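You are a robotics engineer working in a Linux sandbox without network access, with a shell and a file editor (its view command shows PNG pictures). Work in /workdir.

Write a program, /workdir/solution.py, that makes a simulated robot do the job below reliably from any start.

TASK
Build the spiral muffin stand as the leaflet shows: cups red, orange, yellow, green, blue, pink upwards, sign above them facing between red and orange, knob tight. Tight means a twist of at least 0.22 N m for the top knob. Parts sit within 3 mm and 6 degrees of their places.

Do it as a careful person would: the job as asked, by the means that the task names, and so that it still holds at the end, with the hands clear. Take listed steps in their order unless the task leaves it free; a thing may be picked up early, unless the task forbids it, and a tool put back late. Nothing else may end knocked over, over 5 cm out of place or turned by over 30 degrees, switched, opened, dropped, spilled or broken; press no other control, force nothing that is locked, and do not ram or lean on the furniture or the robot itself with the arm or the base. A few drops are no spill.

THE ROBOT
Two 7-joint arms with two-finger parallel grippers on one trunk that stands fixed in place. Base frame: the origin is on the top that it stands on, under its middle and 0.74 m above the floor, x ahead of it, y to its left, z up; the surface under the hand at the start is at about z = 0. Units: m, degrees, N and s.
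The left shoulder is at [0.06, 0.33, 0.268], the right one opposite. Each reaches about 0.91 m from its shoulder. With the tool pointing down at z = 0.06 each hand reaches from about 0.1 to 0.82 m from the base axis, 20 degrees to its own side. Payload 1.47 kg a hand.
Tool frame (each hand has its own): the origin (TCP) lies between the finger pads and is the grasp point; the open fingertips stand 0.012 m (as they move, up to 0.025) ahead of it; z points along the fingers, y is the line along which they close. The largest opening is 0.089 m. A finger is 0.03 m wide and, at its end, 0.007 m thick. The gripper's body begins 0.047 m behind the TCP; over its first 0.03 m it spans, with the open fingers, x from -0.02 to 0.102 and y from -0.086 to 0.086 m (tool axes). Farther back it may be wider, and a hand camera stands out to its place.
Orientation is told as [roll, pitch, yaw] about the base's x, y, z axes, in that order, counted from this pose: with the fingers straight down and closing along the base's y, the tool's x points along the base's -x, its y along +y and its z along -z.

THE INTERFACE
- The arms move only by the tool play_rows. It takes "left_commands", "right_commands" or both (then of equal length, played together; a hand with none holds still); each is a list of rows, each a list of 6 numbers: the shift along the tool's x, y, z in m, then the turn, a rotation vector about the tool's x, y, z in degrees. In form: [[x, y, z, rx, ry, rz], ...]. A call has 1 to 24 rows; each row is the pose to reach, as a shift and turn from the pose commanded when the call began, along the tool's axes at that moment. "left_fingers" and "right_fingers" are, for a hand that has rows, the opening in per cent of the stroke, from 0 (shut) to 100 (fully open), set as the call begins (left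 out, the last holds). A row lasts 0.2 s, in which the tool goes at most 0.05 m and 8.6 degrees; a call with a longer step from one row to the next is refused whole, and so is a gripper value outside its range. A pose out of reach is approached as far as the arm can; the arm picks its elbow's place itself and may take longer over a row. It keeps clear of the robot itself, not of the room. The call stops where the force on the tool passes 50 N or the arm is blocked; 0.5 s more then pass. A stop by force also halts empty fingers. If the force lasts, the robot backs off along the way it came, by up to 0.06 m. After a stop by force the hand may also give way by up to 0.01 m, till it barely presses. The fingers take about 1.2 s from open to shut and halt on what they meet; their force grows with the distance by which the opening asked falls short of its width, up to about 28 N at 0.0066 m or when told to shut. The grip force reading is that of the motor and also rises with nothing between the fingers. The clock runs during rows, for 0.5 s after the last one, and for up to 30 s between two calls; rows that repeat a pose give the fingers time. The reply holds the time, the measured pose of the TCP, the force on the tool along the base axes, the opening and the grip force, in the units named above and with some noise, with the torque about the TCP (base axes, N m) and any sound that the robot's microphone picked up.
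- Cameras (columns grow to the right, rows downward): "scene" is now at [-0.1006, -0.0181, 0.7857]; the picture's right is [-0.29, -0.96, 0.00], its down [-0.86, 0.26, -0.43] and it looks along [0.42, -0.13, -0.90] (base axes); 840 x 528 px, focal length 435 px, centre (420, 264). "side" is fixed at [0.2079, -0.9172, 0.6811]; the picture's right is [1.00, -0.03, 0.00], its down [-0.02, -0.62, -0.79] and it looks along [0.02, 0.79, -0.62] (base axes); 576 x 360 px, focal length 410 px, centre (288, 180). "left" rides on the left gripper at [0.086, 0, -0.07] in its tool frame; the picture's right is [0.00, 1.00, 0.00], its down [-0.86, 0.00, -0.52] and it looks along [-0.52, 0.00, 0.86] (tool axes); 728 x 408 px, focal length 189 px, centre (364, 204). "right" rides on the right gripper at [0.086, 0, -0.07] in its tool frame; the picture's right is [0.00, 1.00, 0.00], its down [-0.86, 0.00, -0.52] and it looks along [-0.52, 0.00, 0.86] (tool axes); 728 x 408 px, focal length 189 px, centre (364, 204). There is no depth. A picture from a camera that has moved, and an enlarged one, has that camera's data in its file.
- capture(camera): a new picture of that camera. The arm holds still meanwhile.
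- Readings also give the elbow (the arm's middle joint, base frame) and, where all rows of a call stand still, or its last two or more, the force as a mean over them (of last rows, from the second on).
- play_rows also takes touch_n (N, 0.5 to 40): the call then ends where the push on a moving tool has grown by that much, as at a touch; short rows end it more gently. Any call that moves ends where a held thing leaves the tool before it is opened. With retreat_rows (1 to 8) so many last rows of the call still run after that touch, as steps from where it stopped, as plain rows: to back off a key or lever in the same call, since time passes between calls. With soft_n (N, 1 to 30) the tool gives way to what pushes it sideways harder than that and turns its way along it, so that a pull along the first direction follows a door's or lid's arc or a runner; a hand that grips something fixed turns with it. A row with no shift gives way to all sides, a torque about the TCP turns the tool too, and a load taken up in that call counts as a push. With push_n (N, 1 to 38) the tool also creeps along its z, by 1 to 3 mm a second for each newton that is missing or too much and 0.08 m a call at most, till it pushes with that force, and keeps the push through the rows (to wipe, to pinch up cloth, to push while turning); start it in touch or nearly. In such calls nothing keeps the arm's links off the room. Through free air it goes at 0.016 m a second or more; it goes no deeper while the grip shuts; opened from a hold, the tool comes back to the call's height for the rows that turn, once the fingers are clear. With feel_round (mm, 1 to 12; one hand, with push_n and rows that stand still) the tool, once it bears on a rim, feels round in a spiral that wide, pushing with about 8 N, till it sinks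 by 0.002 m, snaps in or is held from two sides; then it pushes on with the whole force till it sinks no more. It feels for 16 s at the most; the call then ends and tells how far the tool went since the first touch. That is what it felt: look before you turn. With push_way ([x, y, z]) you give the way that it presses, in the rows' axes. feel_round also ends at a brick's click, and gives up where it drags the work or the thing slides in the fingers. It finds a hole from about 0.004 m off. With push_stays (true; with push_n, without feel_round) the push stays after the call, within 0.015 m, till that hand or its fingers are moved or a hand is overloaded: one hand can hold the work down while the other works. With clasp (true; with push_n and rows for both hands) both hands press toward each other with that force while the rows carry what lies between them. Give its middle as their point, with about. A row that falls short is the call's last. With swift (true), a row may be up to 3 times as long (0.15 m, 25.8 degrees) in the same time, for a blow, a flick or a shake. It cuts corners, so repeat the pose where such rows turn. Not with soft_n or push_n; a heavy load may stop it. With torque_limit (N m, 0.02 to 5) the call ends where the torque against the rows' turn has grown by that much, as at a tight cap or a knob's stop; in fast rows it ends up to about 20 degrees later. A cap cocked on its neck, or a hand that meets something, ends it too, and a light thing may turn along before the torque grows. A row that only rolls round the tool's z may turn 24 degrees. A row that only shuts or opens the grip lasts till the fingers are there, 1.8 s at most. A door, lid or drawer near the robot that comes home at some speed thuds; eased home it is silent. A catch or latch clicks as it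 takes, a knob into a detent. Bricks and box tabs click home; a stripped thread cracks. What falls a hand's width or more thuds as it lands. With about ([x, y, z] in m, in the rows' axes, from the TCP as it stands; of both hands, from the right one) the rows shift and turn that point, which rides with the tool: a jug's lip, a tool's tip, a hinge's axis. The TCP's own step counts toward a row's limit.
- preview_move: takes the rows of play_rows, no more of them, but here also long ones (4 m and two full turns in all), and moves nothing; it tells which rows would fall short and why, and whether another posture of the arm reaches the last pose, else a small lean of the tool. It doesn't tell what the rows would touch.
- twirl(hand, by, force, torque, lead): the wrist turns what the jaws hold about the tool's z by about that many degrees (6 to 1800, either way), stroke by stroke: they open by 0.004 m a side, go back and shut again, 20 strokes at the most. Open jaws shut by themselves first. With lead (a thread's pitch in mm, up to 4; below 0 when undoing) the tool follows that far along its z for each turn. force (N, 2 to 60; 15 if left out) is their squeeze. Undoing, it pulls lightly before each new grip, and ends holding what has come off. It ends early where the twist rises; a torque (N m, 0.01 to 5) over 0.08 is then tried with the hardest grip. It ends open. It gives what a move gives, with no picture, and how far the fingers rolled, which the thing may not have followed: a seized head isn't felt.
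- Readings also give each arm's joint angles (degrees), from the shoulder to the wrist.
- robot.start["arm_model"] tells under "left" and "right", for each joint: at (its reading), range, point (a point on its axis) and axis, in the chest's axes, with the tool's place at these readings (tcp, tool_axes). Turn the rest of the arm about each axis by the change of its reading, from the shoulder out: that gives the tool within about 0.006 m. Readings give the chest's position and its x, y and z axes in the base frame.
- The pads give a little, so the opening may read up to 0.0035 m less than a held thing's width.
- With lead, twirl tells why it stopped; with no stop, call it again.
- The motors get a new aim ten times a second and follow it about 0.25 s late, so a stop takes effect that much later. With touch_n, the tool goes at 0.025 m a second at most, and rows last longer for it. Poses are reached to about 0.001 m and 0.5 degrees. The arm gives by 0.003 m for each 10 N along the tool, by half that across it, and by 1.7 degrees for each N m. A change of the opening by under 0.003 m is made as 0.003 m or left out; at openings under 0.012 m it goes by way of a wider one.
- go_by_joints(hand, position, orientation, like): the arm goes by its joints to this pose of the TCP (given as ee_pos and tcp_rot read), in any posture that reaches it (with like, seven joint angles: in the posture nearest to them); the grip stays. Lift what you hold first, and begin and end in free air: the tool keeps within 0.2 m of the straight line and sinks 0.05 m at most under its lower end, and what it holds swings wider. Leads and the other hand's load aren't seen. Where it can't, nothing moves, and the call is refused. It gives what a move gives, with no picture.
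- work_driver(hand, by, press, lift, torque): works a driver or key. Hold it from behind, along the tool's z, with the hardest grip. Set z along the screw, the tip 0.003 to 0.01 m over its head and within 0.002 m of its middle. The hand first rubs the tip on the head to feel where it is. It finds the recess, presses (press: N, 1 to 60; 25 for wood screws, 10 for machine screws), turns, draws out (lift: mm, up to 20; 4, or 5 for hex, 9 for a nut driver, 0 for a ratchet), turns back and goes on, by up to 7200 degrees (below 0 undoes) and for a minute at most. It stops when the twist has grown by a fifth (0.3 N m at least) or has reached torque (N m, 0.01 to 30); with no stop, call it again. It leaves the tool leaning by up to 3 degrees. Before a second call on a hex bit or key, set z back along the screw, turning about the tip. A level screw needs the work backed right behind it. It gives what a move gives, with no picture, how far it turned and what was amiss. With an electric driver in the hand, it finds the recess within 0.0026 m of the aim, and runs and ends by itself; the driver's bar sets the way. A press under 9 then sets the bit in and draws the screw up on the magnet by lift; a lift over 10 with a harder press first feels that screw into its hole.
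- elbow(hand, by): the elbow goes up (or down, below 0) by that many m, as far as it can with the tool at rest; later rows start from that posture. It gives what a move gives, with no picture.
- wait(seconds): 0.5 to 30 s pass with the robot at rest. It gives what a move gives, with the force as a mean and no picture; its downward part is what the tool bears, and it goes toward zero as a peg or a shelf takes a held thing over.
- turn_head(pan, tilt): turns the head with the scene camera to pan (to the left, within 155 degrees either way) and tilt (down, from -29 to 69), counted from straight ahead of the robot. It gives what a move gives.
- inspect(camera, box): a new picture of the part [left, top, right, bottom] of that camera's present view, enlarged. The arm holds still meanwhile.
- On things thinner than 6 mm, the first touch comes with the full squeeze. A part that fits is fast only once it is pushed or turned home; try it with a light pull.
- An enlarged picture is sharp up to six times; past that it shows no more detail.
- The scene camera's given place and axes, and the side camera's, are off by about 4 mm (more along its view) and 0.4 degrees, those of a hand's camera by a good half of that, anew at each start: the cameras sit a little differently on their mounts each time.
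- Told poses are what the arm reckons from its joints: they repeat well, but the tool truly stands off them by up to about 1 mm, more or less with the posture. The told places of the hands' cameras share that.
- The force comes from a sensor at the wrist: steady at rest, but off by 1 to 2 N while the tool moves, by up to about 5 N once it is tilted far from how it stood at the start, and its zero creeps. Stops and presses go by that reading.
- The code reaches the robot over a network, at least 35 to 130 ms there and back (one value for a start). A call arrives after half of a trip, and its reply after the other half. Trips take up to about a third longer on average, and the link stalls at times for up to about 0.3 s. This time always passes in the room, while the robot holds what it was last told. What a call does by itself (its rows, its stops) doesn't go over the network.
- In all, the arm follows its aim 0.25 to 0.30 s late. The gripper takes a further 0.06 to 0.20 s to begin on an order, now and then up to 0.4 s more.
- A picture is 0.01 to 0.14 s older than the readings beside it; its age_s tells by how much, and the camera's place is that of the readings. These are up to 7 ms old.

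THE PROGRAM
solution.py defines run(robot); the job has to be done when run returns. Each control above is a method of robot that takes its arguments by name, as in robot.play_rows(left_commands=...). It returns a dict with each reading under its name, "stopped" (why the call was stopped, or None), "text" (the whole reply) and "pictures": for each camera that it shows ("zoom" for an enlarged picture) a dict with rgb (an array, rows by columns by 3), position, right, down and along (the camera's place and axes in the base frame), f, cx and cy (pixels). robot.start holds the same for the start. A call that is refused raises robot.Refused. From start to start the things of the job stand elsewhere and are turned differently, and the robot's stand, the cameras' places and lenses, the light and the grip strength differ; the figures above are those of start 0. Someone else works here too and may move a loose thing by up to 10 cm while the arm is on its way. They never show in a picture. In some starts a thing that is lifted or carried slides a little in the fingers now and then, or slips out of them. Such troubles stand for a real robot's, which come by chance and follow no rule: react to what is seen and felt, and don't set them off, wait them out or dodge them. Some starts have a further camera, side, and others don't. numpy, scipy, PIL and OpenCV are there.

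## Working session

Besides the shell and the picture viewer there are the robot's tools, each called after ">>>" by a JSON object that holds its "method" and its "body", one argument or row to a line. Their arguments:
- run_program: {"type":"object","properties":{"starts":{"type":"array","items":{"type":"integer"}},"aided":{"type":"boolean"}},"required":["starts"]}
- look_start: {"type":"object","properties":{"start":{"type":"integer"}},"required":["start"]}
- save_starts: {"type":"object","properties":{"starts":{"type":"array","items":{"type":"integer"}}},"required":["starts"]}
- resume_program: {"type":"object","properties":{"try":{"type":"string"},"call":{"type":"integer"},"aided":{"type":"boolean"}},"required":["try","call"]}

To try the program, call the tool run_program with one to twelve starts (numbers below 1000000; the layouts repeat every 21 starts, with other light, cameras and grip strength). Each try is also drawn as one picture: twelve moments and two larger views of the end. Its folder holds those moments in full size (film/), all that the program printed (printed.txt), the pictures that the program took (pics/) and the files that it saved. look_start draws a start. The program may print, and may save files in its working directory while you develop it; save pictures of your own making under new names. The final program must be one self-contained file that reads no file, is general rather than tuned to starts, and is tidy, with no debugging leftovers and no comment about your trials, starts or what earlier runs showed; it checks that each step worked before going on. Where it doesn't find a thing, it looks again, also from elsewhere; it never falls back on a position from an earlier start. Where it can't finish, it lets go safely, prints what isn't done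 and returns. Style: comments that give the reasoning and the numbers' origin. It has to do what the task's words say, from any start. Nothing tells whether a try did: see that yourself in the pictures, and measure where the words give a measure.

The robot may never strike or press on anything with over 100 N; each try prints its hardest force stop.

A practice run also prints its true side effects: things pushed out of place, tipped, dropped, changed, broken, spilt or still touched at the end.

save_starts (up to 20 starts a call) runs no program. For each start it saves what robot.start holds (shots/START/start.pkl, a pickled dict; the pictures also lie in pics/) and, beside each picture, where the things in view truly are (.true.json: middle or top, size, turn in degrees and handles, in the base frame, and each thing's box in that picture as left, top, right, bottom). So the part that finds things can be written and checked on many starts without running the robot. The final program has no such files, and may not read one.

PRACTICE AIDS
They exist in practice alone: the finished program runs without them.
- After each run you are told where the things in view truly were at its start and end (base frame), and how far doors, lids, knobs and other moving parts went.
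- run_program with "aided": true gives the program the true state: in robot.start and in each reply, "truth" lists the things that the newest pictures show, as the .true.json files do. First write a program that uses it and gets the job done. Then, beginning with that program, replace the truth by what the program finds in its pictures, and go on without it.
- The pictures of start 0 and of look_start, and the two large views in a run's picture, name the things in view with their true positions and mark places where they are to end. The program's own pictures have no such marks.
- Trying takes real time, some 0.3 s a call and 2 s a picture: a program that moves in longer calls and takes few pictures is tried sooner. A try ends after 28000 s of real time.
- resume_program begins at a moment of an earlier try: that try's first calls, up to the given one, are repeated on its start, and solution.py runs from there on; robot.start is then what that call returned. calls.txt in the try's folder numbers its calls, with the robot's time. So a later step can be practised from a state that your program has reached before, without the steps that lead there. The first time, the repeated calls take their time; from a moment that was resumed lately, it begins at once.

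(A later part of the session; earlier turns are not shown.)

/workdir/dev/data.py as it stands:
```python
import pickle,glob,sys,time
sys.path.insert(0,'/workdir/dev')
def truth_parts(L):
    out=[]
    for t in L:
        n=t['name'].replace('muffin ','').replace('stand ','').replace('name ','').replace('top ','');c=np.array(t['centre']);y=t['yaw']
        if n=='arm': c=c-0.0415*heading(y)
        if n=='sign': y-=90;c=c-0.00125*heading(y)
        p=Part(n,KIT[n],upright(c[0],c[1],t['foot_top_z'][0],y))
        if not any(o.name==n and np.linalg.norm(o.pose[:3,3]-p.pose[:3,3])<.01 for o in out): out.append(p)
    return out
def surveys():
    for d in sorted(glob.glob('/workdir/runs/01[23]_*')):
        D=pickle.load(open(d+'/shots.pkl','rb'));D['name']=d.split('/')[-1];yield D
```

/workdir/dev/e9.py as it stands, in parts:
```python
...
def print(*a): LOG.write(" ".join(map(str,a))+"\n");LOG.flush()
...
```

```bash
cd /workdir; cat src/h_eyes.py; cat dev/load.py dev/fits.py
```

```text
# ---------------------------------------------------------------------------------------------
# Getting about and looking: one arm moves at a time, while the other waits out of the way.
# ---------------------------------------------------------------------------------------------
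class Scout:
    def __init__(self, robot):
        self.rig = Rig(robot)
        self.room = Room(self.rig)
        self.stand = []  # the foot, its post, and what has been put on it
        self.loose = []  # the names of the parts that still belong on the table
        self.rests, self.away = {}, set(HANDS)
        self.wide_views = []

    def look(self, camera, point=None, radius=0.0, blockers=()):
        """A picture that knows what the robot and these parts hide."""
        view = self.rig.photo(camera, point, radius)
        balls = [self.room.trunk]
        for hand in HANDS:
            links, own = self.room.body(hand, self.rig.joints(hand))
            balls += [links] if hand == camera else [links, own]
        balls = np.concatenate(balls)
        view.balls = balls[gap_to(view.pose[:3, 3], balls) > 0.02]
        view.blockers = [(part.kind.shape, part.pose) for part in blockers]
        if camera in HANDS:
            view.tool = self.rig.tool(camera)
            view.blockers.append((hand_shape(self.rig.opening(camera)), view.tool))
        return view

    def travel(self, hand, joints, load=None):
        if OTHER[hand] in self.away:
            self.rest(OTHER[hand])
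        self.away.add(hand)
        self.follow_route(hand, joints, load)

    def follow_route(self, hand, joints, load=None):
        route = self.room.route(hand, joints, load)
        trace("route", hand, None if route is None else route.round().astype(int).tolist())
        if route is None:
            raise Trouble(f"the {hand} arm found no free way")
        for start, goal in zip(route, route[1:]):
            self.rig.swing(hand, start, goal)

    def rest(self, hand):
        self.follow_route(hand, self.rests[hand])
        self.room.waiting[hand] = self.rig.joints(hand)
        self.away.discard(hand)

    def choose_rests(self):
        """Each arm waits folded upright, swivelled as far from the stand and the middle as it can."""
        for hand, arm in self.rig.arms.items():
            joints = np.array([(swivel, -20, 0, 55, 0, 145, 0) for swivel in np.arange(-90.0, 91, 15)])
            balls = arm.balls(arm.frames(joints))[:, arm.links > 0, :2]
            space = np.minimum(np.linalg.norm(balls - self.stand[0].pose[:2, 3], axis=2), np.abs(balls[..., 1]) + 0.1).min(1)
            tools = arm.frames(joints)[:, 7]
            clear = np.minimum(self.room.hand_gaps(hand, tools, STROKE, None)[0], self.room.link_gaps(hand, joints, STROKE)[0])
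            self.rests[hand] = joints[np.argmax(space + 10 * clear.clip(None, 0.035))]

    def place_camera(self, hand, eyes, axes):
        """Brings the hand's camera to whichever of these places, each with its tool axes, is easiest."""
        if OTHER[hand] in self.away:
            self.rest(OTHER[hand])
        tools = np.array([pose_of(eye - turned @ self.rig.eyes[hand][:3, 3], turned) for eye, turned in zip(eyes, axes)])
        costs, entries = self.room.visits(hand, tools, 0.0, self.rig.opening(hand))
        costs += np.abs(entries - self.rig.joints(hand)).sum(1) / 1000
        if np.isfinite(costs.min()):
            self.travel(hand, entries[costs.argmin()])
        return np.isfinite(costs.min())

    def move_stand(self, pose):
        change = pose @ inverse(self.stand[0].pose)
        for part in self.stand:
            part.pose = change @ part.pose

    def first_look(self):
        """Finds the foot and all that is tall before the arms swing anywhere. The hands start
        above the post's height; they go higher still and tip their cameras towards the far side."""
        rig, views = self.rig, []
        for hand in HANDS:
            x, y, z = rig.tool(hand)[:3, 3]
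            rig.glide(hand, pose_of((min(x, 0.36), y, max(z, 0.42)), turn("y", 20) @ TOOL_DOWN))
            self.room.waiting[hand] = rig.joints(hand)
        self.wide_views = [self.look(camera) for camera in (*HANDS, "scene")]
        found = take_stock(self.wide_views, ["foot", "red tin", "green tin"])
        self.stand = [part for part in found if part.kind is FOOT]
        if not self.stand:
            raise Trouble("the foot is not to be seen")
        self.stand.append(Part("post", POST, self.stand[0].pose))
        self.room.parts = found + self.stand[1:]
        self.room.set_clutter(map_clutter(self.wide_views, found))
        self.choose_rests()

    def calibrate(self, hand):
        """Looks at the post from three sides, from above and from close by. Only the right mount of
        the camera makes the views agree: the near tip tells its shift, and the far foot its turn."""
        foot, far, near = self.stand[0], [], []
        towards = np.degrees(np.arctan2(*(foot.pose[:2, 3] - self.rig.arms[hand].shoulder[:2])[::-1]))
        for side in (-100, 0, 100):
            ways = towards + side + np.array([0, -15, 15, -30, 30, -45, 45])
            for views, tilt, eye, (height, radius) in ((far, 0, (0.09, 0.39), (0.17, 0.085)), (near, 30, (0.11, 0.34), (0.22, 0.03))):
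                axes = [turn("z", way) @ turn("y", -tilt) @ TOOL_DOWN for way in ways]
                if self.place_camera(hand, foot.pose[:3, 3] - eye[0] * heading(ways) + eye[1] * UP, axes):
                    views.append(self.look(hand, foot.pose[:3, 3] + height * UP, radius))
        if len(far) < 2:
            raise Trouble(f"the {hand} camera can't get round the post")
        pose, stand = foot.pose, Group(self.stand, foot.pose)
        mount_play = np.array([0.002, 0.002, 0.003, 0.2, 0.2, 0.2])  # as the robot's data tell
        for views, shape, reach in ((far, FOOT.shape, 0.012), (far, stand, 0.003), (far + near, stand, 0.003), (far + near, stand, 0.0015)):
            pose, support, change = refine(views, shape, pose, on_table(POST, 0.01, 5), reach, mount_play)
            for view in far + near:
                view.pose = view.pose @ nudge(change)
            if shape is FOOT.shape:
                turns = [pose @ upright(0, 0, 0, angle) for angle in range(-30, 30, 3)]
                pose = max(turns, key=lambda turned: sum(search(view, POST.shape, [turned], 0.003, 0.0007)[0] for view in far + near))
            trace("calibrate", hand, pose, support, change_of(inverse(far[0].told) @ far[0].pose))
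        trace_fit("calibrate", views, stand, pose)
        if support < 0.4:
            raise Trouble("the post is not where it was seen")
        self.rig.mounts[hand] = change_of(inverse(far[0].told) @ far[0].pose)
        self.move_stand(pose)

    def survey(self, calibrating=False):
        """Finds the loose parts from half a metre up: over both halves of the table, and from
        further places for as long as one is missing."""
        tins = [part for part in self.room.parts if part.kind is TIN]
        middle = np.mean([tin.pose[1, 3] for tin in tins]) if len(tins) == 2 else 0.0
        places = [(0.27, 0.22), (0.27, -0.22), (0.1, -0.45), (0.1, 0.45), (0.1, 0.15), (0.1, -0.15),
                  (0.45, -0.2), (0.45, 0.2), (0.3, 0.5), (0.3, -0.5)]
        axes = [turn("z", yaw) @ turn("y", 15) @ TOOL_DOWN for yaw in (0, 20, -20, 160, 180, 200)]
        views, found = [], []
        for count, (x, y) in enumerate(places):
            eye = np.array([x, middle + y, 0.52])
            hand = HANDS[(y if count < 2 else eye[1]) < 0]
            if calibrating and count < 2:
                self.calibrate(hand)
            if self.place_camera(hand, [eye] * len(axes), axes):
                views.append(self.look(hand, eye * (1, 1, 0), 0.29, self.stand[1:]))
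                if calibrating and count < 2:
                    self.wide_views.append(self.look(hand))
            if count:
                found = take_stock(views, self.loose)
                if len(found) == len(self.loose):
                    break
        self.room.parts = tins + self.stand + found
        trace_stock(found, self.loose, views)
        if calibrating:
            self.room.set_clutter(map_clutter(self.wide_views, self.room.parts))
import glob as _g
for _f in sorted(_g.glob('/workdir/src/*.py')): exec(compile(open(_f).read(),_f,'exec'))
exec(open('/workdir/dev/data.py').read())
def draw(view,shape,pose,im=None,col=(0,255,0),k=1):
    im=cv2.resize(view.rgb[...,::-1],None,fx=k,fy=k,interpolation=cv2.INTER_CUBIC) if im is None else im
    for u in (view.edges(shape,pose)[1]+.5)*k-.5: cv2.circle(im,(int(round(u[0]*4)),int(round(u[1]*4))),3,col,-1,cv2.LINE_AA,2)
    return im
def tile(ims,c,w=None,out='/tmp/a.png'):
    w=w or ims[0].shape[1];h=int(w*ims[0].shape[0]/ims[0].shape[1]);ims=[cv2.resize(i,(w,h),interpolation=cv2.INTER_AREA) for i in ims]
    while len(ims)%c: ims.append(ims[0]*0)
    cv2.imwrite(out,np.vstack([np.hstack(ims[i:i+c]) for i in range(0,len(ims),c)]))
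class FakeRobot:
    def __init__(s,start): s.start=start
def replay(D):
    """views of a recorded survey, with the robot as blocker"""
    rig=Rig(FakeRobot(D['start']));room=Room(rig);V=[]
    for s in D['shots']:
        rig.state.update(s['state']);v=View(s['pic'],s['cam'],wood=rig.lenses[s['cam']].wood);v.tag=s['tag']
        v.balls=np.concatenate([room.trunk]+[b for h in HANDS for b in room.body(h,rig.joints(h))[:1 if h==s['cam'] else 2]])
        v.balls=v.balls[np.linalg.norm(v.balls[:,:3]-v.pose[:3,3],axis=1)>v.balls[:,5]+0.03]
        if s['cam'] in HANDS: v.blockers=[(hand_shape(rig.opening(s['cam'])),rig.tool(s['cam']))]
        V.append(v)
    return rig,room,V
def load_fit(path):
    D=pickle.load(open(path,'rb'));V=[];K={**KIT,'post':POST}
    sh=lambda n:K[n].shape if isinstance(n,str) else hand_shape(float(n[1][0]))
    for d in D['views']:
        t=d['told'];v=View(dict(rgb=cv2.imdecode(d['rgb'],1),f=d['f'],cx=d['centre'][0]+.5,cy=d['centre'][1]+.5,position=t[:3,3],right=t[:3,0],down=t[:3,1],along=t[:3,2]),d['camera'],wood=d['wood'])
        v.pose=d['pose'];v.balls=d['balls'];v.blockers=[(sh(n),p) for n,p in d['blockers']];V.append(v)
    G=Group([],np.eye(4));G.members=[(sh(n),p) for n,p in D['members']]
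    D.update(views=V,shape=G);return D
import sys,glob,cv2,numpy as np
d=sys.argv[1];d=d if '/' in d else sorted(glob.glob(f'/workdir/runs/{d}*'))[-1]
F=sorted(glob.glob(d+'/fit*.jpg'))
if len(sys.argv)>2: F=[f for f in F if int(f[-7:-4]) in eval(sys.argv[2])]
c=2 if len(F)<=4 else 3 if len(F)<=12 else 4 if len(F)<=24 else 6
w=min(728,1820//c);h=w*408//728
ims=[cv2.resize(cv2.imread(f),(w,h),interpolation=cv2.INTER_AREA) for f in F]
while len(ims)%c: ims.append(ims[0]*0)
cv2.imwrite('/tmp/a.png',np.vstack([np.hstack(ims[i:i+c]) for i in range(0,len(ims),c)]))
```

```bash
cd /workdir; cat src/i_job.py
```

```text
# ---------------------------------------------------------------------------------------------
# The job.
# ---------------------------------------------------------------------------------------------
LIFT = 0.09  # the straight way over a part on the table
HOVER = POST_TIP + 0.06  # a part's underside comes to the stand at this height
TWIST = 0.3  # N m for the knob: the 0.22 asked for, and a margin for the sensor
THREAD = 1.25  # mm, the pitch of the M8 stud


def leaflet():
    """The steps: each part's name and its pose on the foot, with x along the lowest arm."""
    arms = [upright(0, 0, FOOT_TOP + THICK.height + i * ARM.height, 60 * i) for i in range(6)]
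    top = arms[-1][2, 3] + ARM.height
    return [("thick collar", upright(0, 0, FOOT_TOP, 0)), *(("arm", pose) for pose in arms),
            *((colour + " cup", pose @ upright(PEG_OUT, 0, PEG_SEAT, 0)) for colour, pose in zip(COLOURS, arms)),
            ("sign", upright(0, 0, top, 30)), ("thin collar", upright(0, 0, top + SIGN.height, 0)),
            ("knob", upright(0, 0, top + SIGN.height + THIN.height, 0))]


@functools.cache
def grips_of(kind):
    """The ways to hold a kind: rows of azimuth and tilt, the tool's poses, and the part's outline
    in the tool's frame. What goes far down the post is held at a slant, so that the post passes
    the gripper's body; an arm's bar must not point at the camera."""
    grips = {THICK: [(azimuth, 38) for azimuth in range(0, 360, 15)],
             ARM: [(azimuth, 38) for azimuth in range(-150, 151, 10)],
             CUP: list(itertools.product(range(0, 360, 15), (0, 20, -20))),
             SIGN: list(itertools.product((90, 270), (0, 15, -15, 30)))
             }.get(kind, [(azimuth, 0) for azimuth in range(0, 360, 15)])
    grasps = np.array([grasp_of(kind, *grip) for grip in grips])
    return np.array(grips), grasps, np.array([apply(inverse(grasp), kind.shape.points[::8]) for grasp in grasps])


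def opening_for(kind):
    return round(kind.width + 0.016, 3)


@dataclass
class Plan:
    cost: float
    hand: str
    part: Part
    spin: float  # turns the part's frame, by one of its symmetries, to suit the grasp
    grasp: np.ndarray
    fetch_joints: np.ndarray
    place_joints: np.ndarray


@dataclass
class Load:
    hand: str
    part: Part
    pose: np.ndarray  # in the tool's frame

    def outline(self):
        return apply(self.pose, self.part.kind.shape.points[::8])


def ball_round(part, margin):
    """The middle and the radius of a ball round the part."""
    points = part.kind.shape.points
    return apply(part.pose, (points.min(0) + points.max(0)) / 2), np.linalg.norm(np.ptp(points, axis=0)) / 2 + margin


class Job(Scout):
    def __init__(self, robot):
        super().__init__(robot)
        self.steps = leaflet()
        self.loose = [name for name, _ in self.steps]
        self.load, self.way_out = None, None

    # ----- Planning -----

    def approaches(self, hand, kind, pose, spared):
        """The cost and the joint angles of each grip on a part at that pose, on the table or the stand."""
        _, grasps, loads = grips_of(kind)
        rise = LIFT if pose[2, 3] < 0.01 else HOVER - pose[2, 3]
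        return self.room.visits(hand, pose @ grasps, rise, opening_for(kind), loads, spared)

    def bearers(self, pose):
        """What of the stand a part at that pose touches, or slides along."""
        if pose[2, 3] < 0.01:
            return []
        if apart(pose, self.stand[0].pose) < 0.02:
            return [self.stand[1], [part for part in self.stand if part.kind is not CUP][-1]]
        arms = [part for part in self.stand if part.kind is ARM]
        return [min(arms, key=lambda arm: abs(arm.pose[2, 3] + PEG_SEAT - pose[2, 3]))]

    def plan(self, parts, target):
        """The easiest way to take one of these like parts to the target in one grip, or None."""
        kind, best = parts[0].kind, None
        grips, grasps, _ = grips_of(kind)
        spins = grips[:, None, 0] - grips[:, 0]
        same = (grips[:, None, 1] == grips[:, 1]) & (spins % (kind.period or 1) == 0)
        for hand in HANDS:
            place_costs, places = self.approaches(hand, kind, target, self.bearers(target) + parts[:len(parts) == 1])
            for part in parts if np.isfinite(place_costs.min()) else ():
                fetch_costs, fetches = self.approaches(hand, kind, part.pose, [part])
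                costs = fetch_costs[:, None] + place_costs + np.abs(fetches[:, None] - places).sum(2) / 1000
                costs = np.where(same, costs + np.abs(grips[:, 1]) / 100 + 0.1 * (hand not in self.away), np.inf)
                i, j = np.unravel_index(costs.argmin(), costs.shape)
                if costs[i, j] < (best.cost if best else np.inf):
                    best = Plan(costs[i, j], hand, part, spins[i, j], grasps[j], fetches[i], places[j])
        return best

    def choose_spiral(self):
        """The lowest arm may point along any of the post's six flats. Takes the one that leaves the
        hands most room for the cups and the sign, and turns the foot's frame to it."""
        real, costs = (self.room.parts, self.stand), []
        for yaw in range(0, 360, 60):
            self.stand, worst = list(real[1]), []
            for name, place in self.steps[:-2]:
                part = Part(name, KIT[name], self.stand[0].pose @ upright(0, 0, 0, yaw) @ place)
                self.room.parts = [tin for tin in real[0] if tin.kind is TIN] + self.stand
                if part.kind in (CUP, SIGN):
                    worst.append(min(self.approaches(hand, part.kind, part.pose, self.bearers(part.pose))[0].min() for hand in HANDS))
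                self.stand.append(part)
            costs.append(np.square(worst).sum())
            trace("spiral", yaw, np.array(worst))
        self.room.parts, self.stand = real
        self.move_stand(self.stand[0].pose @ upright(0, 0, 0, 60 * np.argmin(costs)))

    def free_places(self, kind):
        """Poses on the table between the arms with room all round, the roomiest first."""
        places = np.array([upright(x, y, 0, yaw) for x in np.arange(0.16, 0.5, 0.04) for y in np.arange(-0.4, 0.41, 0.04)
                           for yaw in range(0, 360, 60 if kind.period > 60 else 360)])
        solids = Part("", kind, np.eye(4)).solids()
        centres, around = carry(places, solids[:, :3]), np.r_[self.room.solids(), self.room.trunk] + (0, 0, 0, 0.03, 0.3, 0)
        gaps = np.minimum(least_gap(centres, solids[:, 3], around), self.room.clutter_gap(centres, solids[:, 3] + 0.03))
        order = np.argsort(0.1 * np.hypot(places[:, 0, 3] - 0.3, places[:, 1, 3]) - gaps)
        return places[order[gaps[order] > -0.015]]

    def detour(self, parts, target):
        """A plan that takes one of the parts to a place from which another grip reaches the target."""
        for place in self.free_places(parts[0].kind)[:40]:
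            plan = self.plan([Part(parts[0].name, parts[0].kind, place)], target) and self.plan(parts, place)
            if plan:
                return plan, place
        raise Trouble(f"no hand can take the {parts[0].name} to its place")

    # ----- Taking a part -----

    def begin_visit(self, hand, joints):
        self.travel(hand, joints, self.load.outline() if self.load else None)
        self.way_out = hand, self.rig.tool(hand)[2, 3]

    def end_visit(self):
        """Back up the straight way that the hand came down."""
        (hand, height), self.way_out = self.way_out, None
        self.move(hand, shifted(self.rig.tool(hand), max(height - self.rig.tool(hand)[2, 3], 0) * UP), 0.02)

    def move(self, hand, tool, *pace, **options):
        """A straight move that keeps track of the load. Gives the reason of a stop, or None."""
        stop = self.rig.glide(hand, tool, *pace, **options)
        if self.load:
            self.load.part.pose = self.rig.tool(hand) @ self.load.pose
            if self.rig.width(hand) < self.load.part.kind.width - 0.006:
                raise Trouble(f"the {self.load.part.name} slipped out of the fingers")
        return stop

    def move_load(self, pose, *pace, **options):
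        return self.move(self.load.hand, pose @ inverse(self.load.pose), *pace, **options)

    def locate(self, hand, part, reach):
        """Measures a part on the table from close by."""
        kind, near = part.kind, [other for other in self.room.parts if other is not part and apart(other.pose, part.pose) < 0.16]
        view = self.look(hand, *ball_round(part, reach), near)
        turns = np.arange(-30, 30, 4) if kind.period == 60 and reach > 0.005 else (-4, 0, 4)
        pose = search(view, kind.shape, [part.pose @ upright(0, 0, 0, angle) for angle in turns], reach, 0.001)[1]
        pose, support, _ = refine([view], kind.shape, pose, on_table(kind, 0.003, 5))
        score = likeness(view, Part(part.name, kind, pose))
        trace("locate", part.name, pose, support, score, "moved", change_of(inverse(part.pose) @ pose))
        trace_fit("locate " + part.name, [view], kind.shape, pose)
        if score < 0.4:
            raise Trouble(f"the {part.name} is not where it was seen")
        part.pose = pose

    def fetch(self, plan):
        """Takes the part and carries it to where its straight way down begins."""
        rig, hand, part, kind = self.rig, plan.hand, plan.part, plan.part.kind
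        trace("PLAN", part.name, hand, plan.cost, part.pose, "grasp", plan.grasp[:3, 2])
        part.pose = part.pose @ upright(0, 0, 0, plan.spin)
        rig.jaws(hand, opening_for(kind))
        self.begin_visit(hand, plan.fetch_joints)
        self.locate(hand, part, 0.012)
        rig.glide(hand, shifted(part.pose @ plan.grasp, (kind.height + 0.012) * UP))
        self.locate(hand, part, 0.004)
        if rig.glide(hand, part.pose @ plan.grasp, 0.004, touch_n=4):
            raise Trouble(f"something is in the way of the fingers at the {part.name}")
        rig.jaws(hand, 0.0)
        trace("gripped", rig.width(hand), rig.state[hand + "_grasp_force"], rig.force(hand), "off", change_of(inverse(part.pose @ plan.grasp) @ rig.tool(hand)))
        if not -0.004 < rig.width(hand) - kind.width < 0.002:
            raise Trouble(f"the fingers did not close on the {part.name}")
        self.load = Load(hand, part, inverse(rig.tool(hand)) @ part.pose)
        self.load.pose[1, 3] -= apply(self.load.pose, (kind.middle, 0, kind.height))[1]  # the fingers have centred it
        self.room.parts.remove(part)
        self.end_visit()
        self.begin_visit(hand, plan.place_joints)

    def check_grip(self, views):
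        """Measures how the load sits in the fingers: between the pads it can slide and pivot."""
        part, pose = self.load.part, self.load.pose
        own = [view.from_tool() for view in views]
        frame = pose_of(apply(pose, part.kind.height * UP), turn("y", np.degrees(np.arctan2(pose[0, 2], pose[2, 2]))))
        shape = Group([Part(part.name, part.kind, pose)], frame)
        fitted, support, _ = refine(own, shape, frame, np.array([0.0005, 0.0003, 0.0005, 0.1, 0.3, 0.3 * bool(part.kind.period)]))
        trace("in hand", part.name, change_of(inverse(frame) @ fitted), support, self.rig.width(self.load.hand))
        trace_fit("held " + part.name, own, shape, fitted)
        self.load.pose = fitted @ inverse(frame) @ pose
        part.pose = self.rig.tool(self.load.hand) @ self.load.pose

    # ----- Putting it on -----

    def line_up(self, place):
        """Measures the post, or a cup's peg, from two heights, in the same pictures as the load, so
        that the camera's errors cancel. Leaves the load just over it, and gives its target."""
        part, foot, target, views = self.load.part, self.stand[0], self.stand[0].pose @ place, []
        if part.kind is CUP:
            marks = self.bearers(target)
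            frame, heights = marks[0].pose @ upright(PEG_OUT, 0, PEG_SEAT, 0), (0.1, 0.055)
        else:
            marks = [other for other in self.stand[1:] if other.kind in (POST, THIN, SIGN)]
            frame, heights = foot.pose @ upright(0, 0, POST_TIP - 0.01, 0), (0.065, 0.025)
        for height in heights:
            self.move_load(pose_of(frame[:3, 3] + height * UP, target[:3, :3]))
            views.append(self.look(self.load.hand, frame[:3, 3] + (height / 2 + 0.015) * UP, 0.3 * height + 0.028))
        self.check_grip(views)
        for view in views:
            view.blockers += [(other.kind.shape, other.pose) for other in self.stand if other not in marks]
            view.blockers.append((part.kind.shape, view.tool @ self.load.pose))
        shape = Group(marks, frame)
        pose = search(views[1], shape, [frame], 0.005, 0.0007)[1]
        pose, support, _ = refine(views, shape, pose, np.array([0.003, 0.003, 0.001, 0, 0, 0.5]))
        trace("line up", part.name, change_of(inverse(frame) @ pose), support)
        trace_fit("line up " + part.name, views, shape, pose)
        if support < 0.35:
            raise Trouble(f"the place for the {part.name} is not where it was seen")
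        if part.kind is CUP:
            target = pose_of(pose[:3, 3], target[:3, :3])
        else:
            self.move_stand(upright(*pose[:2, 3], 0, yaw_of(pose)))
            target = shifted(foot.pose @ place, (pose[2, 3] - frame[2, 3]) * UP)
        for _ in range(2):  # the second move takes out what the first one missed
            self.move_load(pose_of(pose[:3, 3] + 0.014 * UP, target[:3, :3]))
        return target

    def lower(self, height, touch, row):
        """Lets the load down to that height, or till it stands firm, in rows of that length; tells
        whether it got there. The arm gives 0.15 mm a newton sideways, so after each stretch it
        moves a little further than that with the push, and the post or peg leads it."""
        part, stops = self.load.part, 0
        while stops < 3:
            way = max(height - part.pose[2, 3], -0.04) - 0.0005
            stop = self.move_load(shifted(part.pose, self.ease + way * UP), row, touch_n=touch)
            push = self.rig.force(self.load.hand) - self.zero
            self.ease = 0.0002 * push * (1, 1, 0)
            trace("lower", part.pose[2, 3], push, np.array(self.rig.state[self.load.hand + "_wrist_torque"]), "touch" if stop else "")
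            if part.pose[2, 3] < height + (0.002 if stop else 0.001):
                return True
            stops += 1 if stop else 0.2
            if stop:
                self.move_load(shifted(part.pose, self.ease + 0.0003 * unit(self.ease) + 0.001 * UP))
                self.ease = np.zeros(3)
        return False

    def slide_on(self, seat):
        """A part that is turned too far stops on the post's shoulder; it is then tried 4, 8 and 12
        degrees to either side. Past the shoulder it may be pushed harder, so that the post sets it straight."""
        part = self.load.part
        self.zero, self.ease = self.rig.force(self.load.hand), np.zeros(3)
        if part.kind is not CUP:
            for twist in (4, -8, 12, -16, 20, -24, None):
                if self.lower(max(POST_SHOULDER - 0.005, seat - 0.001), 3.5, 0.0014):
                    break
                if twist is None:
                    raise Trouble(f"the {part.name} does not go onto the post")
                self.move_load(shifted(part.pose, 0.002 * UP) @ upright(0, 0, 0, twist))
            if seat < POST_SHOULDER - 0.015 and not self.lower(seat + 0.006, 9, 0.005):
                raise Trouble(f"the {part.name} sticks on the post")
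        if part.pose[2, 3] > seat + 0.0005 and not self.lower(seat - 0.0005, 3.5 if part.kind is CUP else 9, 0.001):
            raise Trouble(f"the {part.name} does not reach its seat")

    def screw_on(self):
        rig, hand = self.rig, self.load.hand
        self.move_load(shifted(self.load.part.pose, -0.012 * UP), 0.001, touch_n=3)
        trace("knob touches", self.load.part.pose)
        self.load = None
        for _ in range(8):
            stop = rig.call("twirl", hand=hand, by=1080, force=15, torque=TWIST, lead=THREAD)
            trace("twirl", stop, rig.tool(hand)[:3, 3], rig.state["text"][:300])
            if stop:
                break

    def let_go(self, hand, kind):
        self.load = None
        self.rig.jaws(hand, opening_for(kind))

    def set_down(self, place):
        hand, part = self.load.hand, self.load.part
        self.move_load(shifted(place, 0.015 * UP))
        self.move_load(shifted(place, -0.005 * UP), 0.001, touch_n=3)
        self.let_go(hand, part.kind)
        part.pose = place
        self.room.parts.append(part)
        self.end_visit()

    def check_seat(self, hand, part, target):
        """Looks at a part that was let go: it has to sit within half the tolerance."""
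        part.pose = target
        view = self.look(hand, *ball_round(part, 0.005), self.stand)
        play = (0.001, 0.001, 0.002, 2, 2, 0) if part.kind is CUP else (0.0003, 0.0003, 0.002, 0, 0.5, 2 * bool(part.kind.period))
        pose, support, _ = refine([view], part.kind.shape, target, np.array(play), 0.003)
        trace("seat", part.name, change_of(inverse(target) @ pose), support)
        trace_fit("seat " + part.name, [view], part.kind.shape, pose)
        part.pose = upright(*target[:3, 3], yaw_of(pose))

    def put_on(self, name, place):
        target = self.stand[0].pose @ place
        parts = [part for part in self.room.parts if part.name == name and part not in self.stand]
        if not parts:
            raise Trouble(f"the {name} is not to be seen")
        plan = self.plan(parts, target)
        if plan is None:
            plan, between = self.detour(parts, target)
            self.fetch(plan)
            self.set_down(between)
            plan = self.plan([plan.part], target)
        if plan is None:
            raise Trouble(f"no hand can take the {name} to its place")
        hand, part = plan.hand, plan.part
        self.fetch(plan)
        target = self.line_up(place)
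        if part.kind is KNOB:
            self.screw_on()
        else:
            self.slide_on(target[2, 3])
        self.let_go(hand, part.kind)
        self.rig.glide(hand, shifted(self.rig.tool(hand), 0.05 * UP), 0.015)
        self.check_seat(hand, part, target)
        self.stand.append(part)
        self.room.parts.append(part)
        self.loose.remove(name)
        self.end_visit()

    def recover(self):
        """Back into free air with empty hands, and a new look at the table."""
        if self.load and self.rig.width(self.load.hand) < self.load.part.kind.width - 0.006:
            self.load = None
        if self.way_out:
            if not self.load:
                self.rig.jaws(self.way_out[0], max(self.rig.width(self.way_out[0]) + 0.01, 0.046))
            self.end_visit()
        if self.load:
            places = self.free_places(self.load.part.kind)[:60]
            costs, entries = self.room.visits(self.load.hand, places @ inverse(self.load.pose), LIFT, opening_for(self.load.part.kind),
                                              np.array([self.load.outline()] * len(places)))
            if not np.isfinite(costs.min()):
                raise Trouble(f"there is no place to put the {self.load.part.name} down")
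            self.begin_visit(self.load.hand, entries[costs.argmin()])
            self.set_down(places[costs.argmin()])
        self.survey()

    def build(self):
        self.first_look()
        self.survey(calibrating=True)
        self.choose_spiral()
        for name, place in self.steps:
            for tries_left in range(2, -1, -1):
                try:
                    self.put_on(name, place)
                    break
                except Trouble as trouble:
                    trace("TROUBLE", trouble)
                    if not tries_left:
                        raise
                    self.recover()
        for hand in list(self.away):
            self.rest(hand)


def run(robot):
    Job(robot).build()
```

View /workdir/start0/pics/000_scene.png

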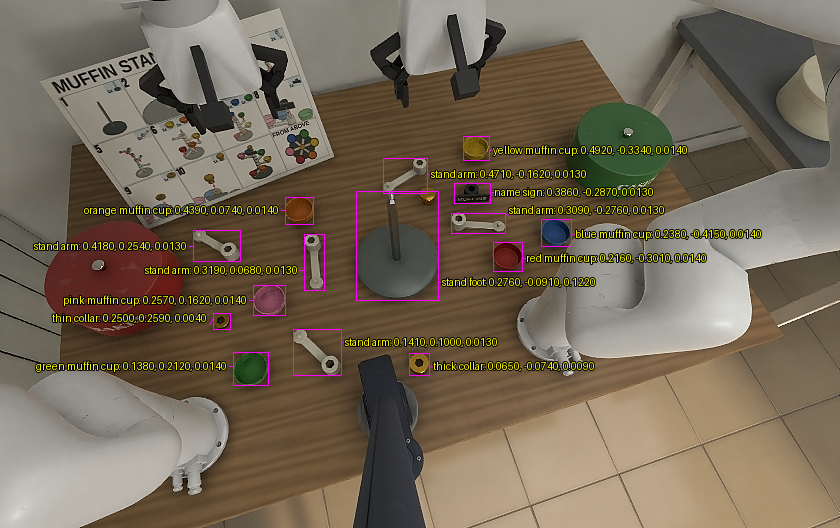

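```bash
cd /workdir; ls runs | tail -8; grep -v -e route -e spiral runs/015_start18/log.txt | cut -c1-170 | head -90
```

```text
013_start119
013_start121
013_start124
014_start18
015_start18
015_start3
015_start5
015_start9
  27.1 #20 calibrate left <289.7 0.9 0.0 y-30.0 l0.0> 0.9444 [-0.37 0.31 2.87 mm -0.04 -0.02 -0.01]
  27.1 #20 calibrate left <289.7 0.4 0.0 y-29.6 l0.0> 0.8197 [-0.78 2.72 2.57 mm 0.23 0.05 0.04]
  27.1 #20 calibrate left <289.7 0.4 0.0 y-29.9 l0.0> 0.8343 [-0.88 2.81 2.31 mm 0.25 0.08 0.03]
  27.1 #20 calibrate left <289.7 0.4 0.0 y-29.9 l0.0> 0.8346 [-0.88 2.83 2.30 mm 0.25 0.08 0.03]
  49.2 #39 calibrate right <289.9 -0.2 0.0 y-29.9 l0.0> 0.9372 [-0.59 0.62 3.21 mm -0.07 -0.04 -0.01]
  49.2 #39 calibrate right <290.1 -0.5 0.0 y-29.4 l0.0> 0.8758 [0.09 0.51 2.72 mm -0.13 -0.11 -0.06]
  49.2 #39 calibrate right <290.0 -0.7 0.0 y-30.0 l0.0> 0.8777 [0.01 0.09 1.33 mm -0.26 -0.07 -0.16]
  49.2 #39 calibrate right <290.0 -0.7 0.0 y-30.0 l0.0> 0.8773 [0.01 0.04 1.31 mm -0.28 -0.07 -0.17]
  52.6 #42 stock 2 views; missing [] errors [1 0.2 0.1 0.6 1.2 0.4 0.8 1.2 2.2]
  52.6 #42 PLAN thick collar left 3.112 <129.1 -70.9 0.0 y40.0 l0.0> grasp [-0 -0.6157 -0.788]
  85.3 #50 locate thick collar <128.7 -70.4 0.0 y-133.7 l0.0> 0.9442 0.8669 moved [0.04 -0.66 0.00 mm 0.00 0.00 6.23]
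  87.0 #52 locate thick collar <128.8 -70.6 0.0 y-135.1 l0.0> 0.9569 0.757 moved [0.12 0.20 0.00 mm 0.00 0.00 -1.35]
  91.7 #54 gripped 0.036 26.6 [-0.5 0.2 1] off [0.09 -0.21 -0.01 mm 0.29 -0.10 -0.15]
  98.6 #61 in hand thick collar [0.15 -0.17 0.06 mm -0.01 -0.14 0.00] 0.8586 0.036
  98.6 #61 line up thick collar [-0.99 0.19 0.29 mm 0.00 0.00 -0.00] 0.8232
 105.4 #64 lower 0.2242 [-1.6 0.3 0.1] [-0.01 -0.07 0.03] touch
 107.9 #66 lower 0.2243 [0.1 -0.5 -0.4] [-0.01 -0.09 0.02] touch
 110.3 #68 lower 0.2226 [-0.3 -0.1 -0.3] [0.01 -0.17 0.01] touch
 113.8 #71 lower 0.2247 [-0.1 0.3 0.9] [0.03 -0.1 0] touch
 116.2 #73 lower 0.2241 [0 0 1] [0.04 -0.1 -0.01] touch
 118.5 #75 lower 0.2239 [0.5 -0.5 0.2] [0 -0.1 0.02] touch
 122.2 #78 lower 0.2249 [0.2 -0.2 0] [-0.04 -0.12 0.04] touch
 124.4 #80 lower 0.2259 [0.1 -0.1 0.1] [-0.06 -0.13 0.05] touch
 126.8 #82 lower 0.2252 [-0.6 0.6 0] [-0.01 -0.16 0.02] touch
 130.9 #85 lower 0.2249 [-0.3 0.1 1] [0.02 -0.09 0.02] touch
 133.3 #87 lower 0.2242 [-0.2 0 0.9] [0.02 -0.09 0.02] touch
 135.8 #89 lower 0.2241 [0.6 -0.6 0.2] [0.01 -0.08 0.02] touch
 139.7 #92 lower 0.2245 [0 0.2 1] [-0.02 -0.13 0.03] touch
 142.0 #94 lower 0.2245 [0.1 -0.1 0.2] [-0.07 -0.13 0.05] touch
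 144.3 #96 lower 0.2235 [-0.4 0.2 1.2] [-0.02 -0.11 0.03] touch
 148.4 #99 lower 0.2252 [0.6 0.1 -0.2] [-0.08 -0.05 0.07] touch
 150.7 #101 lower 0.2247 [-0.6 -0.1 0] [-0.03 -0.06 0.05] touch
 153.0 #103 lower 0.2249 [0.5 -0.2 -0.1] [-0.05 -0.07 0.05] touch
 157.2 #106 lower 0.2243 [-1.2 0.6 -0.3] [0.01 -0.13 0] touch
 159.6 #108 lower 0.2237 [0.1 0.4 0.7] [-0.02 -0.11 0.02] touch
 162.0 #110 lower 0.2238 [0 0.8 0] [-0.05 -0.04 0.05] touch
 163.0 #111 TROUBLE the thick collar does not go onto the post
 186.9 #125 stock 2 views; missing [] errors [1.4 2.5 0.7 1.6 0.3 2.5 1.1 1.2 2.9]
 186.9 #125 PLAN thick collar right 2.953 <479.7 -116.8 0.0 y0.1 l0.0> grasp [0.5947 0.1593 -0.788]
 196.5 #129 locate thick collar <481.7 -119.8 0.0 y-118.4 l0.0> 0.9741 0.9111 moved [1.52 3.23 0.00 mm 0.00 0.00 1.49]
 198.2 #131 locate thick collar <481.7 -119.8 0.0 y-117.0 l0.0> 0.971 0.7975 moved [-0.01 -0.00 0.00 mm 0.00 0.00 1.41]
 202.9 #133 gripped 0.0348 27.3 [-0.2 0.5 0.9] off [-0.34 0.51 -0.05 mm -0.36 -0.30 -0.07]
 209.4 #140 in hand thick collar [0.12 0.36 0.17 mm 0.01 -0.09 0.00] 0.8174 0.0348
 209.4 #140 line up thick collar [0.83 -0.25 0.07 mm 0.00 0.00 0.02] 0.8686
 216.7 #143 lower 0.2178 [2.5 -0.6 0.8] [0.05 -0.03 0.01] 
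 219.4 #144 lower 0.1766 [-0.1 0.2 -0.3] [0.1 0.02 0] 
 222.0 #145 lower 0.1364 [0 0.1 -0.2] [0.09 0.04 -0.01] 
 224.7 #146 lower 0.09582 [-0.3 0.1 -0.1] [0.07 0.03 -0.01] 
 227.3 #147 lower 0.0553 [-0.3 0.1 -0.1] [0.07 0.03 -0.01] 
 229.3 #148 lower 0.0276 [-0.2 0.3 -0.2] [0.06 0.06 -0.03] 
 231.6 #149 lower 0.02196 [-0.5 -2.2 3.3] [-0.02 0.01 -0.04] 
 235.3 #152 seat thick collar [0.07 0.54 -0.32 mm 0.00 0.12 -0.08] 0.9505
 238.7 #153 PLAN arm right 1.402 <510.9 -49.0 0.0 y-178.5 l0.0> grasp [0.3957 -0.4716 -0.788]
 245.9 #158 locate arm <512.4 -50.7 0.0 y-178.7 l0.0> 0.8387 0.7854 moved [-1.49 1.76 0.00 mm 0.00 0.00 -0.25]
 247.6 #160 locate arm <512.0 -50.2 0.0 y-178.5 l0.0> 0.9034 0.7491 moved [0.43 -0.49 0.00 mm 0.00 0.00 0.23]
 251.9 #162 gripped 0.0296 27.8 [-1.1 0.2 1.2] off [-0.57 0.11 -0.34 mm -0.13 0.30 0.09]
 259.0 #169 in hand arm [0.57 0.34 0.32 mm 0.04 -0.15 -0.20] 0.5493 0.0296
 259.0 #169 line up arm [0.44 0.11 0.16 mm 0.00 0.00 -0.01] 0.9105
 266.4 #172 lower 0.2178 [-0.3 0.1 0.2] [-0.1 -0.13 0.13] 
 269.0 #173 lower 0.1766 [0 -0.2 0.2] [-0.07 -0.14 0.12] 
 271.7 #174 lower 0.1369 [0 -0.1 0.3] [-0.06 -0.15 0.11] 
 274.3 #175 lower 0.09601 [0 0.1 0.1] [-0.1 -0.12 0.14] 
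 277.0 #176 lower 0.05521 [-0.2 0.1 -0.2] [-0.05 -0.12 0.1] 
 278.2 #177 lower 0.04641 [-0.3 0.1 0.2] [-0.07 -0.15 0.12] 
 280.6 #178 lower 0.04042 [-0.7 -1 3.9] [-0.09 -0.1 0.14] 
 283.7 #181 seat arm [0.16 -0.09 -0.27 mm 0.00 0.59 -0.17] 0.7979
 286.9 #182 PLAN arm right 1.729 <225.3 134.2 0.0 y71.5 l0.0> grasp [0.3078 -0.5332 -0.788]
 293.1 #186 locate arm <225.4 132.6 0.0 y71.2 l0.0> 0.8273 0.7674 moved [-1.45 -0.59 0.00 mm 0.00 0.00 -0.36]
 294.8 #188 locate arm <224.6 132.4 0.0 y70.9 l0.0> 0.79 0.726 moved [-0.46 0.71 0.00 mm 0.00 0.00 -0.28]
 299.2 #190 gripped 0.03 27.8 [0.2 -2.4 0.5] off [0.15 0.04 -0.02 mm 0.11 -0.00 0.40]
 307.8 #198 in hand arm [1.05 0.59 -0.12 mm 0.04 -0.12 0.16] 0.5568 0.03
 307.8 #198 line up arm [-0.31 0.17 -0.15 mm 0.00 0.00 0.02] 0.8704
 315.3 #201 lower 0.217 [0.1 0.2 -0.4] [0.06 0.03 -0.03] 
 318.0 #202 lower 0.1766 [0.1 0.2 -0.2] [0.04 0.03 -0.01] 
 320.6 #203 lower 0.1362 [0 0.2 -0.1] [0.05 0 0] 
 323.3 #204 lower 0.0957 [0 0 -0.2] [0.05 0.01 -0.01] 
 325.1 #205 lower 0.0716 [-0.1 0 0] [0.06 0 0] 
 327.3 #206 lower 0.0657 [-0.2 -0.9 3.3] [0.03 0.06 -0.02] 
 330.2 #209 seat arm [-0.13 -0.25 0.09 mm 0.00 0.98 -0.15] 0.665
 333.2 #210 PLAN arm right 1.365 <99.2 187.4 0.0 y47.9 l0.0> grasp [-0.4716 0.3957 -0.788]
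 337.2 #213 locate arm <99.4 185.3 0.0 y48.0 l0.0> 0.8636 0.7688 moved [-1.43 -1.51 0.00 mm 0.00 0.00 0.11]
 338.9 #215 locate arm <99.2 185.6 0.0 y47.8 l0.0> 0.7833 0.7725 moved [0.14 0.32 0.00 mm 0.00 0.00 -0.28]
 343.3 #217 gripped 0.0291 28.1 [-1.1 1.3 1] off [0.45 -0.17 0.26 mm -0.22 -0.10 -0.03]
 349.5 #223 in hand arm [0.47 0.34 0.31 mm -0.02 0.28 0.30] 0.5305 0.0291
 349.5 #223 line up arm [0.19 0.19 0.56 mm 0.00 0.00 0.05] 0.8261
 356.4 #226 lower 0.2237 [-0.7 0.5 0.6] [-0.08 -0.2 0.04] touch
 358.9 #228 lower 0.223 [-1.2 0.6 -0.9] [-0.09 -0.21 0.05] touch
 361.9 #230 lower 0.2187 [-0.5 0 -0.4] [-0.12 -0.21 0.06] touch
 364.5 #231 lower 0.1785 [0.1 0.1 0.1] [-0.11 -0.22 0.07] 
 367.2 #232 lower 0.1381 [0.1 0 0.3] [-0.11 -0.24 0.07] 
```

```bash
cd /workdir; cat dev/data.py; cat dev/lay.py; cat dev/t11.py; cat runs/015_start3/log.txt | cut -c1-250 | tail -22
```

```text
import pickle,glob,sys,time
sys.path.insert(0,'/workdir/dev')
def truth_parts(L):
    out=[]
    for t in L:
        n=t['name'].replace('muffin ','').replace('stand ','').replace('name ','').replace('top ','');c=np.array(t['centre']);y=t['yaw']
        if n=='arm': c=c-0.0415*heading(y)
        if n=='sign': y-=90;c=c-0.00125*heading(y)
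        p=Part(n,KIT[n],upright(c[0],c[1],t['foot_top_z'][0],y))
        if not any(o.name==n and np.linalg.norm(o.pose[:3,3]-p.pose[:3,3])<.01 for o in out): out.append(p)
    return out
def surveys():
    for d in sorted(glob.glob('/workdir/runs/01[23]_*')):
        D=pickle.load(open(d+'/shots.pkl','rb'));D['name']=d.split('/')[-1];yield D
import json,glob,numpy as np,cv2,pickle
def layout(s):
    out={}
    for f in glob.glob(f'/workdir/shots/{s}/pics/*.true.json'):
        d=json.load(open(f))
        L=d if isinstance(d,list) else [v for v in d.values() if isinstance(v,list)][0]
        for t in L: out[(t['name'],tuple(t['centre']))]=t
    return list(out.values())
if __name__=='__main__':
    ims=[]
    for s in range(20):
        im=np.full((260,400,3),255,np.uint8);k=270
        P=lambda x,y:(int(200-y*k),int(230-x*k))
        for y in(.33,-.33): cv2.circle(im,P(.06,y),int(.05*k),(120,120,120),-1)
        cv2.circle(im,P(0,0),int(.05*k),(60,60,60),-1)
        L=layout(s)
        for t in L:
            x,y,z=t['centre'];n=t['name']
            col={'red':(0,0,255),'ora':(0,140,255),'yel':(0,220,220),'gre':(0,160,0),'blu':(255,0,0),'pin':(200,100,255)}.get(n[:3],(0,0,0))
            if 'arm' in n:
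                d=np.array([np.cos(np.radians(t['yaw'])),np.sin(np.radians(t['yaw']))]);h=np.array([x,y])-.0415*d
                cv2.circle(im,P(*h),4,col,-1);cv2.line(im,P(*h),P(*(h+.095*d)),col,2)
            else: cv2.circle(im,P(x,y),int(t['size'][0]/2*k),col if 'collar' not in n else (0,150,180),1 if 'foot' in n else -1)
        cv2.putText(im,f'{s} n={len(L)}',(5,15),0,.5,(0,0,0));cv2.rectangle(im,(0,0),(399,259),(0,0,0))
        ims.append(im)
    cv2.imwrite('/tmp/a.png',np.vstack([np.hstack(ims[i:i+4]) for i in range(0,20,4)]))
exec(open('/workdir/dev/load.py').read())
M=[]
for D in surveys():
    rig,room,V=replay(D);T=truth_parts(D['truth']);foot=[p for p in T if p.name=='foot'][0]
    G=Group([p for p in T if p.kind in(CUP,ARM,THICK,THIN)],np.eye(4));G.edges=lambda eye,G=G:np.hsplit(np.concatenate([np.c_[apply(p,e[0]),e[1]@p[:3,:3].T][::3] for s,p in G.members for e in [s.edges(apply(inverse(p),eye))]]),2)
    for h in HANDS:
        W=[v for v in V if v.camera==h and v.tag.endswith('z')]
        for r in(0.01,0.004):
            _,sup,ch=refine(W,G,np.eye(4),np.zeros(6),r,np.array([.003,.003,.003,.3,.3,.3]))
            for v in W:v.pose=v.pose@nudge(ch)
        m=change_of(inverse(W[0].told)@W[0].pose)
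        p,s2,_=refine(W,FOOT.shape,foot.pose,np.array([.003,.003,.02,0,0,0]),0.004)
        print(D['name'],h,(m*[1e3,1e3,1e3,1,1,1]).round(2),round(sup,2),'foot',((p-foot.pose)[:3,3]*1e3).round(1),flush=True);M.append(np.r_[m*[1e3,1e3,1e3,1,1,1],(p-foot.pose)[:3,3]*1e3])
print(np.mean(M,0).round(2),np.std(M,0).round(2))
ims=[]
for n in(15,16,14):
    D=load_fit(f'/workdir/runs/014_start18/fit{n:03d}.pkl');v=D['views'][0];v.pose=v.told;v.blockers=[]
    ims.append(draw(v,FOOT.shape,upright(.29,0,0,0),k=2)[:,:728] if n>14 else draw(v,FOOT.shape,upright(.29,0,0,0),k=2)[:,-728:])
tile(ims,3)
    if self.place_camera(hand, foot.pose[:3, 3] - eye[0] * heading(ways) + eye[1] * UP, axes):
       ~~~~~~~~~~~~~~~~~^^^^^^^^^^^^^^^^^^^^^^^^^^^^^^^^^^^^^^^^^^^^^^^^^^^^^^^^^^^^^^^^^^^^^
  File "solution.py", line 1057, in place_camera
    self.rest(OTHER[hand])
    ~~~~~~~~~^^^^^^^^^^^^^
  File "solution.py", line 1040, in rest
    self.follow_route(hand, self.rests[hand])
    ~~~~~~~~~~~~~~~~~^^^^^^^^^^^^^^^^^^^^^^^^
  File "solution.py", line 1037, in follow_route
    self.rig.swing(hand, start, goal)
    ~~~~~~~~~~~~~~^^^^^^^^^^^^^^^^^^^
  File "solution.py", line 974, in swing
    self.swing(hand, start, (start + goal) / 2)
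    ~~~~~~~~~~^^^^^^^^^^^^^^^^^^^^^^^^^^^^^^^^^
  File "solution.py", line 975, in swing
    return self.swing(hand, (start + goal) / 2, goal)
           ~~~~~~~~~~^^^^^^^^^^^^^^^^^^^^^^^^^^^^^^^^
  File "solution.py", line 980, in swing
    raise Trouble(f"the {hand} arm did not arrive ({stop})")
<run_path>.Trouble: the right arm did not arrive (None)

   9.8 #7 END real 13 s
```

```bash
cd /workdir; cat runs/015_start3/calls.txt | cut -c1-330 | tail -4; head -3 runs/015_start3/log.txt | cut -c1-250; grep -v -e route -e spiral -e lower runs/015_start18/log.txt | cut -c1-150 | tail -32 | head -16; ls runs/015_start18 | grep -v fit
```

```text
4 5.1 s capture
5 5.3 s capture
6 8.3 s go_by_joints
7 9.8 s go_by_joints
   4.8 #5 route right [[38, 20, 9, 60, 12, 114, -129], [-75, -20, 0, 55, 0, 145, 0]]
   9.8 #7 Traceback (most recent call last):
  File "solution.py", line 1579, in run
 397.3 #254 line up arm [-0.22 -0.38 -0.25 mm 0.00 0.00 -0.00] 0.838
 419.0 #266 seat arm [-0.06 -0.10 -0.07 mm 0.00 0.41 0.34] 0.736
 421.4 #267 PLAN arm left 2.026 <239.8 -126.6 0.0 y-76.7 l0.0> grasp [0.2106 0.5785 -0.788]
 434.7 #276 locate arm <239.2 -125.8 0.0 y-76.6 l0.0> 0.849 0.7867 moved [-0.84 -0.38 0.00 mm 0.00 0.00 0.13]
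 436.3 #278 locate arm <238.6 -126.1 0.0 y-76.4 l0.0> 0.7895 0.7439 moved [0.11 -0.67 0.00 mm 0.00 0.00 0.23]
 441.0 #280 gripped 0.0291 28 [0.2 0.7 0.6] off [-0.12 -0.39 -0.69 mm 0.18 0.40 -0.28]
 452.1 #288 in hand arm [1.09 0.01 -0.19 mm -0.05 -0.06 0.14] 0.5429 0.0291
 452.1 #288 line up arm [-1.18 -0.05 0.09 mm 0.00 0.00 -0.02] 0.8438
 469.4 #297 seat arm [0.01 0.22 -0.58 mm 0.00 0.89 -0.75] 0.7132
 471.6 #298 TROUBLE no hand can take the arm to its place
 501.6 #303 stock 2 views; missing [] errors [0.7 1.1 2.5]
 501.6 #303 TROUBLE no hand can take the arm to its place
 537.7 #309 stock 2 views; missing [] errors [0.8 1 2.4]
 537.7 #309 TROUBLE no hand can take the arm to its place
 537.7 #309 Traceback (most recent call last):
  File "solution.py", line 1579, in run
calls.txt
film
film.png
log.txt
pics
printed.txt
solution.py
```

```bash
cd /workdir; python dev/lay.py; python - <<'E'
import pickle,glob,numpy as np
for s in range(20):
    D=pickle.load(open(f'/workdir/shots/{s}/start.pkl','rb'));print(s,D.get('head pan, tilt'),list(D['pictures']),end='; ')
print(list(D))
E
```

```text
0 [-17.0, 64.3] ['scene', 'right', 'left', 'side']; 1 [23.4, 65.1] ['scene', 'right', 'left', 'side']; 2 [-28.0, 60.2] ['scene', 'right', 'left', 'side']; 3 [19.5, 62.2] ['scene', 'right', 'left', 'side']; 4 [5.6, 64.1] ['scene', 'right', 'left', 'side']; 5 [4.7, 65.3] ['scene', 'right', 'left', 'side']; 6 [12.3, 65.4] ['scene', 'right', 'left', 'side']; 7 [23.5, 63.9] ['scene', 'right', 'left', 'side']; 8 [-15.7, 66.1] ['scene', 'right', 'left', 'side']; 9 [-24.1, 66.1] ['scene', 'right', 'left', 'side']; 10 [20.5, 62.0] ['scene', 'right', 'left', 'side']; 11 [-17.3, 66.0] ['scene', 'right', 'left', 'side']; 12 [-11.9, 66.6] ['scene', 'right', 'left', 'side']; 13 [-3.0, 65.7] ['scene',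 'right', 'left', 'side']; 14 [-27.4, 62.2] ['scene', 'right', 'left', 'side']; 15 [15.2, 61.3] ['scene', 'right', 'left', 'side']; 16 [-31.2, 65.7] ['scene', 'right', 'left', 'side']; 17 [-6.6, 63.6] ['scene', 'right', 'left', 'side']; 18 [1.2, 63.4] ['scene', 'right', 'left', 'side']; 19 [-15.8, 63.8] ['scene', 'right', 'left', 'side']; ['stopped', 'text', 'time', 'left_ee_pos', 'left_tcp_rot', 'left_wrist_force', 'left_wrist_torque', 'left_width', 'left_grasp_force', 'left_joint angles', 'left_elbow', 'right_ee_pos', 'right_tcp_rot', 'right_wrist_force', 'right_wrist_torque', 'right_width', 'right_grasp_force', 'right_joint angles', 'right_elbow', 'chest position', 'chest axes', 'head pan, tilt', 'pictures', 'arm_model']
```

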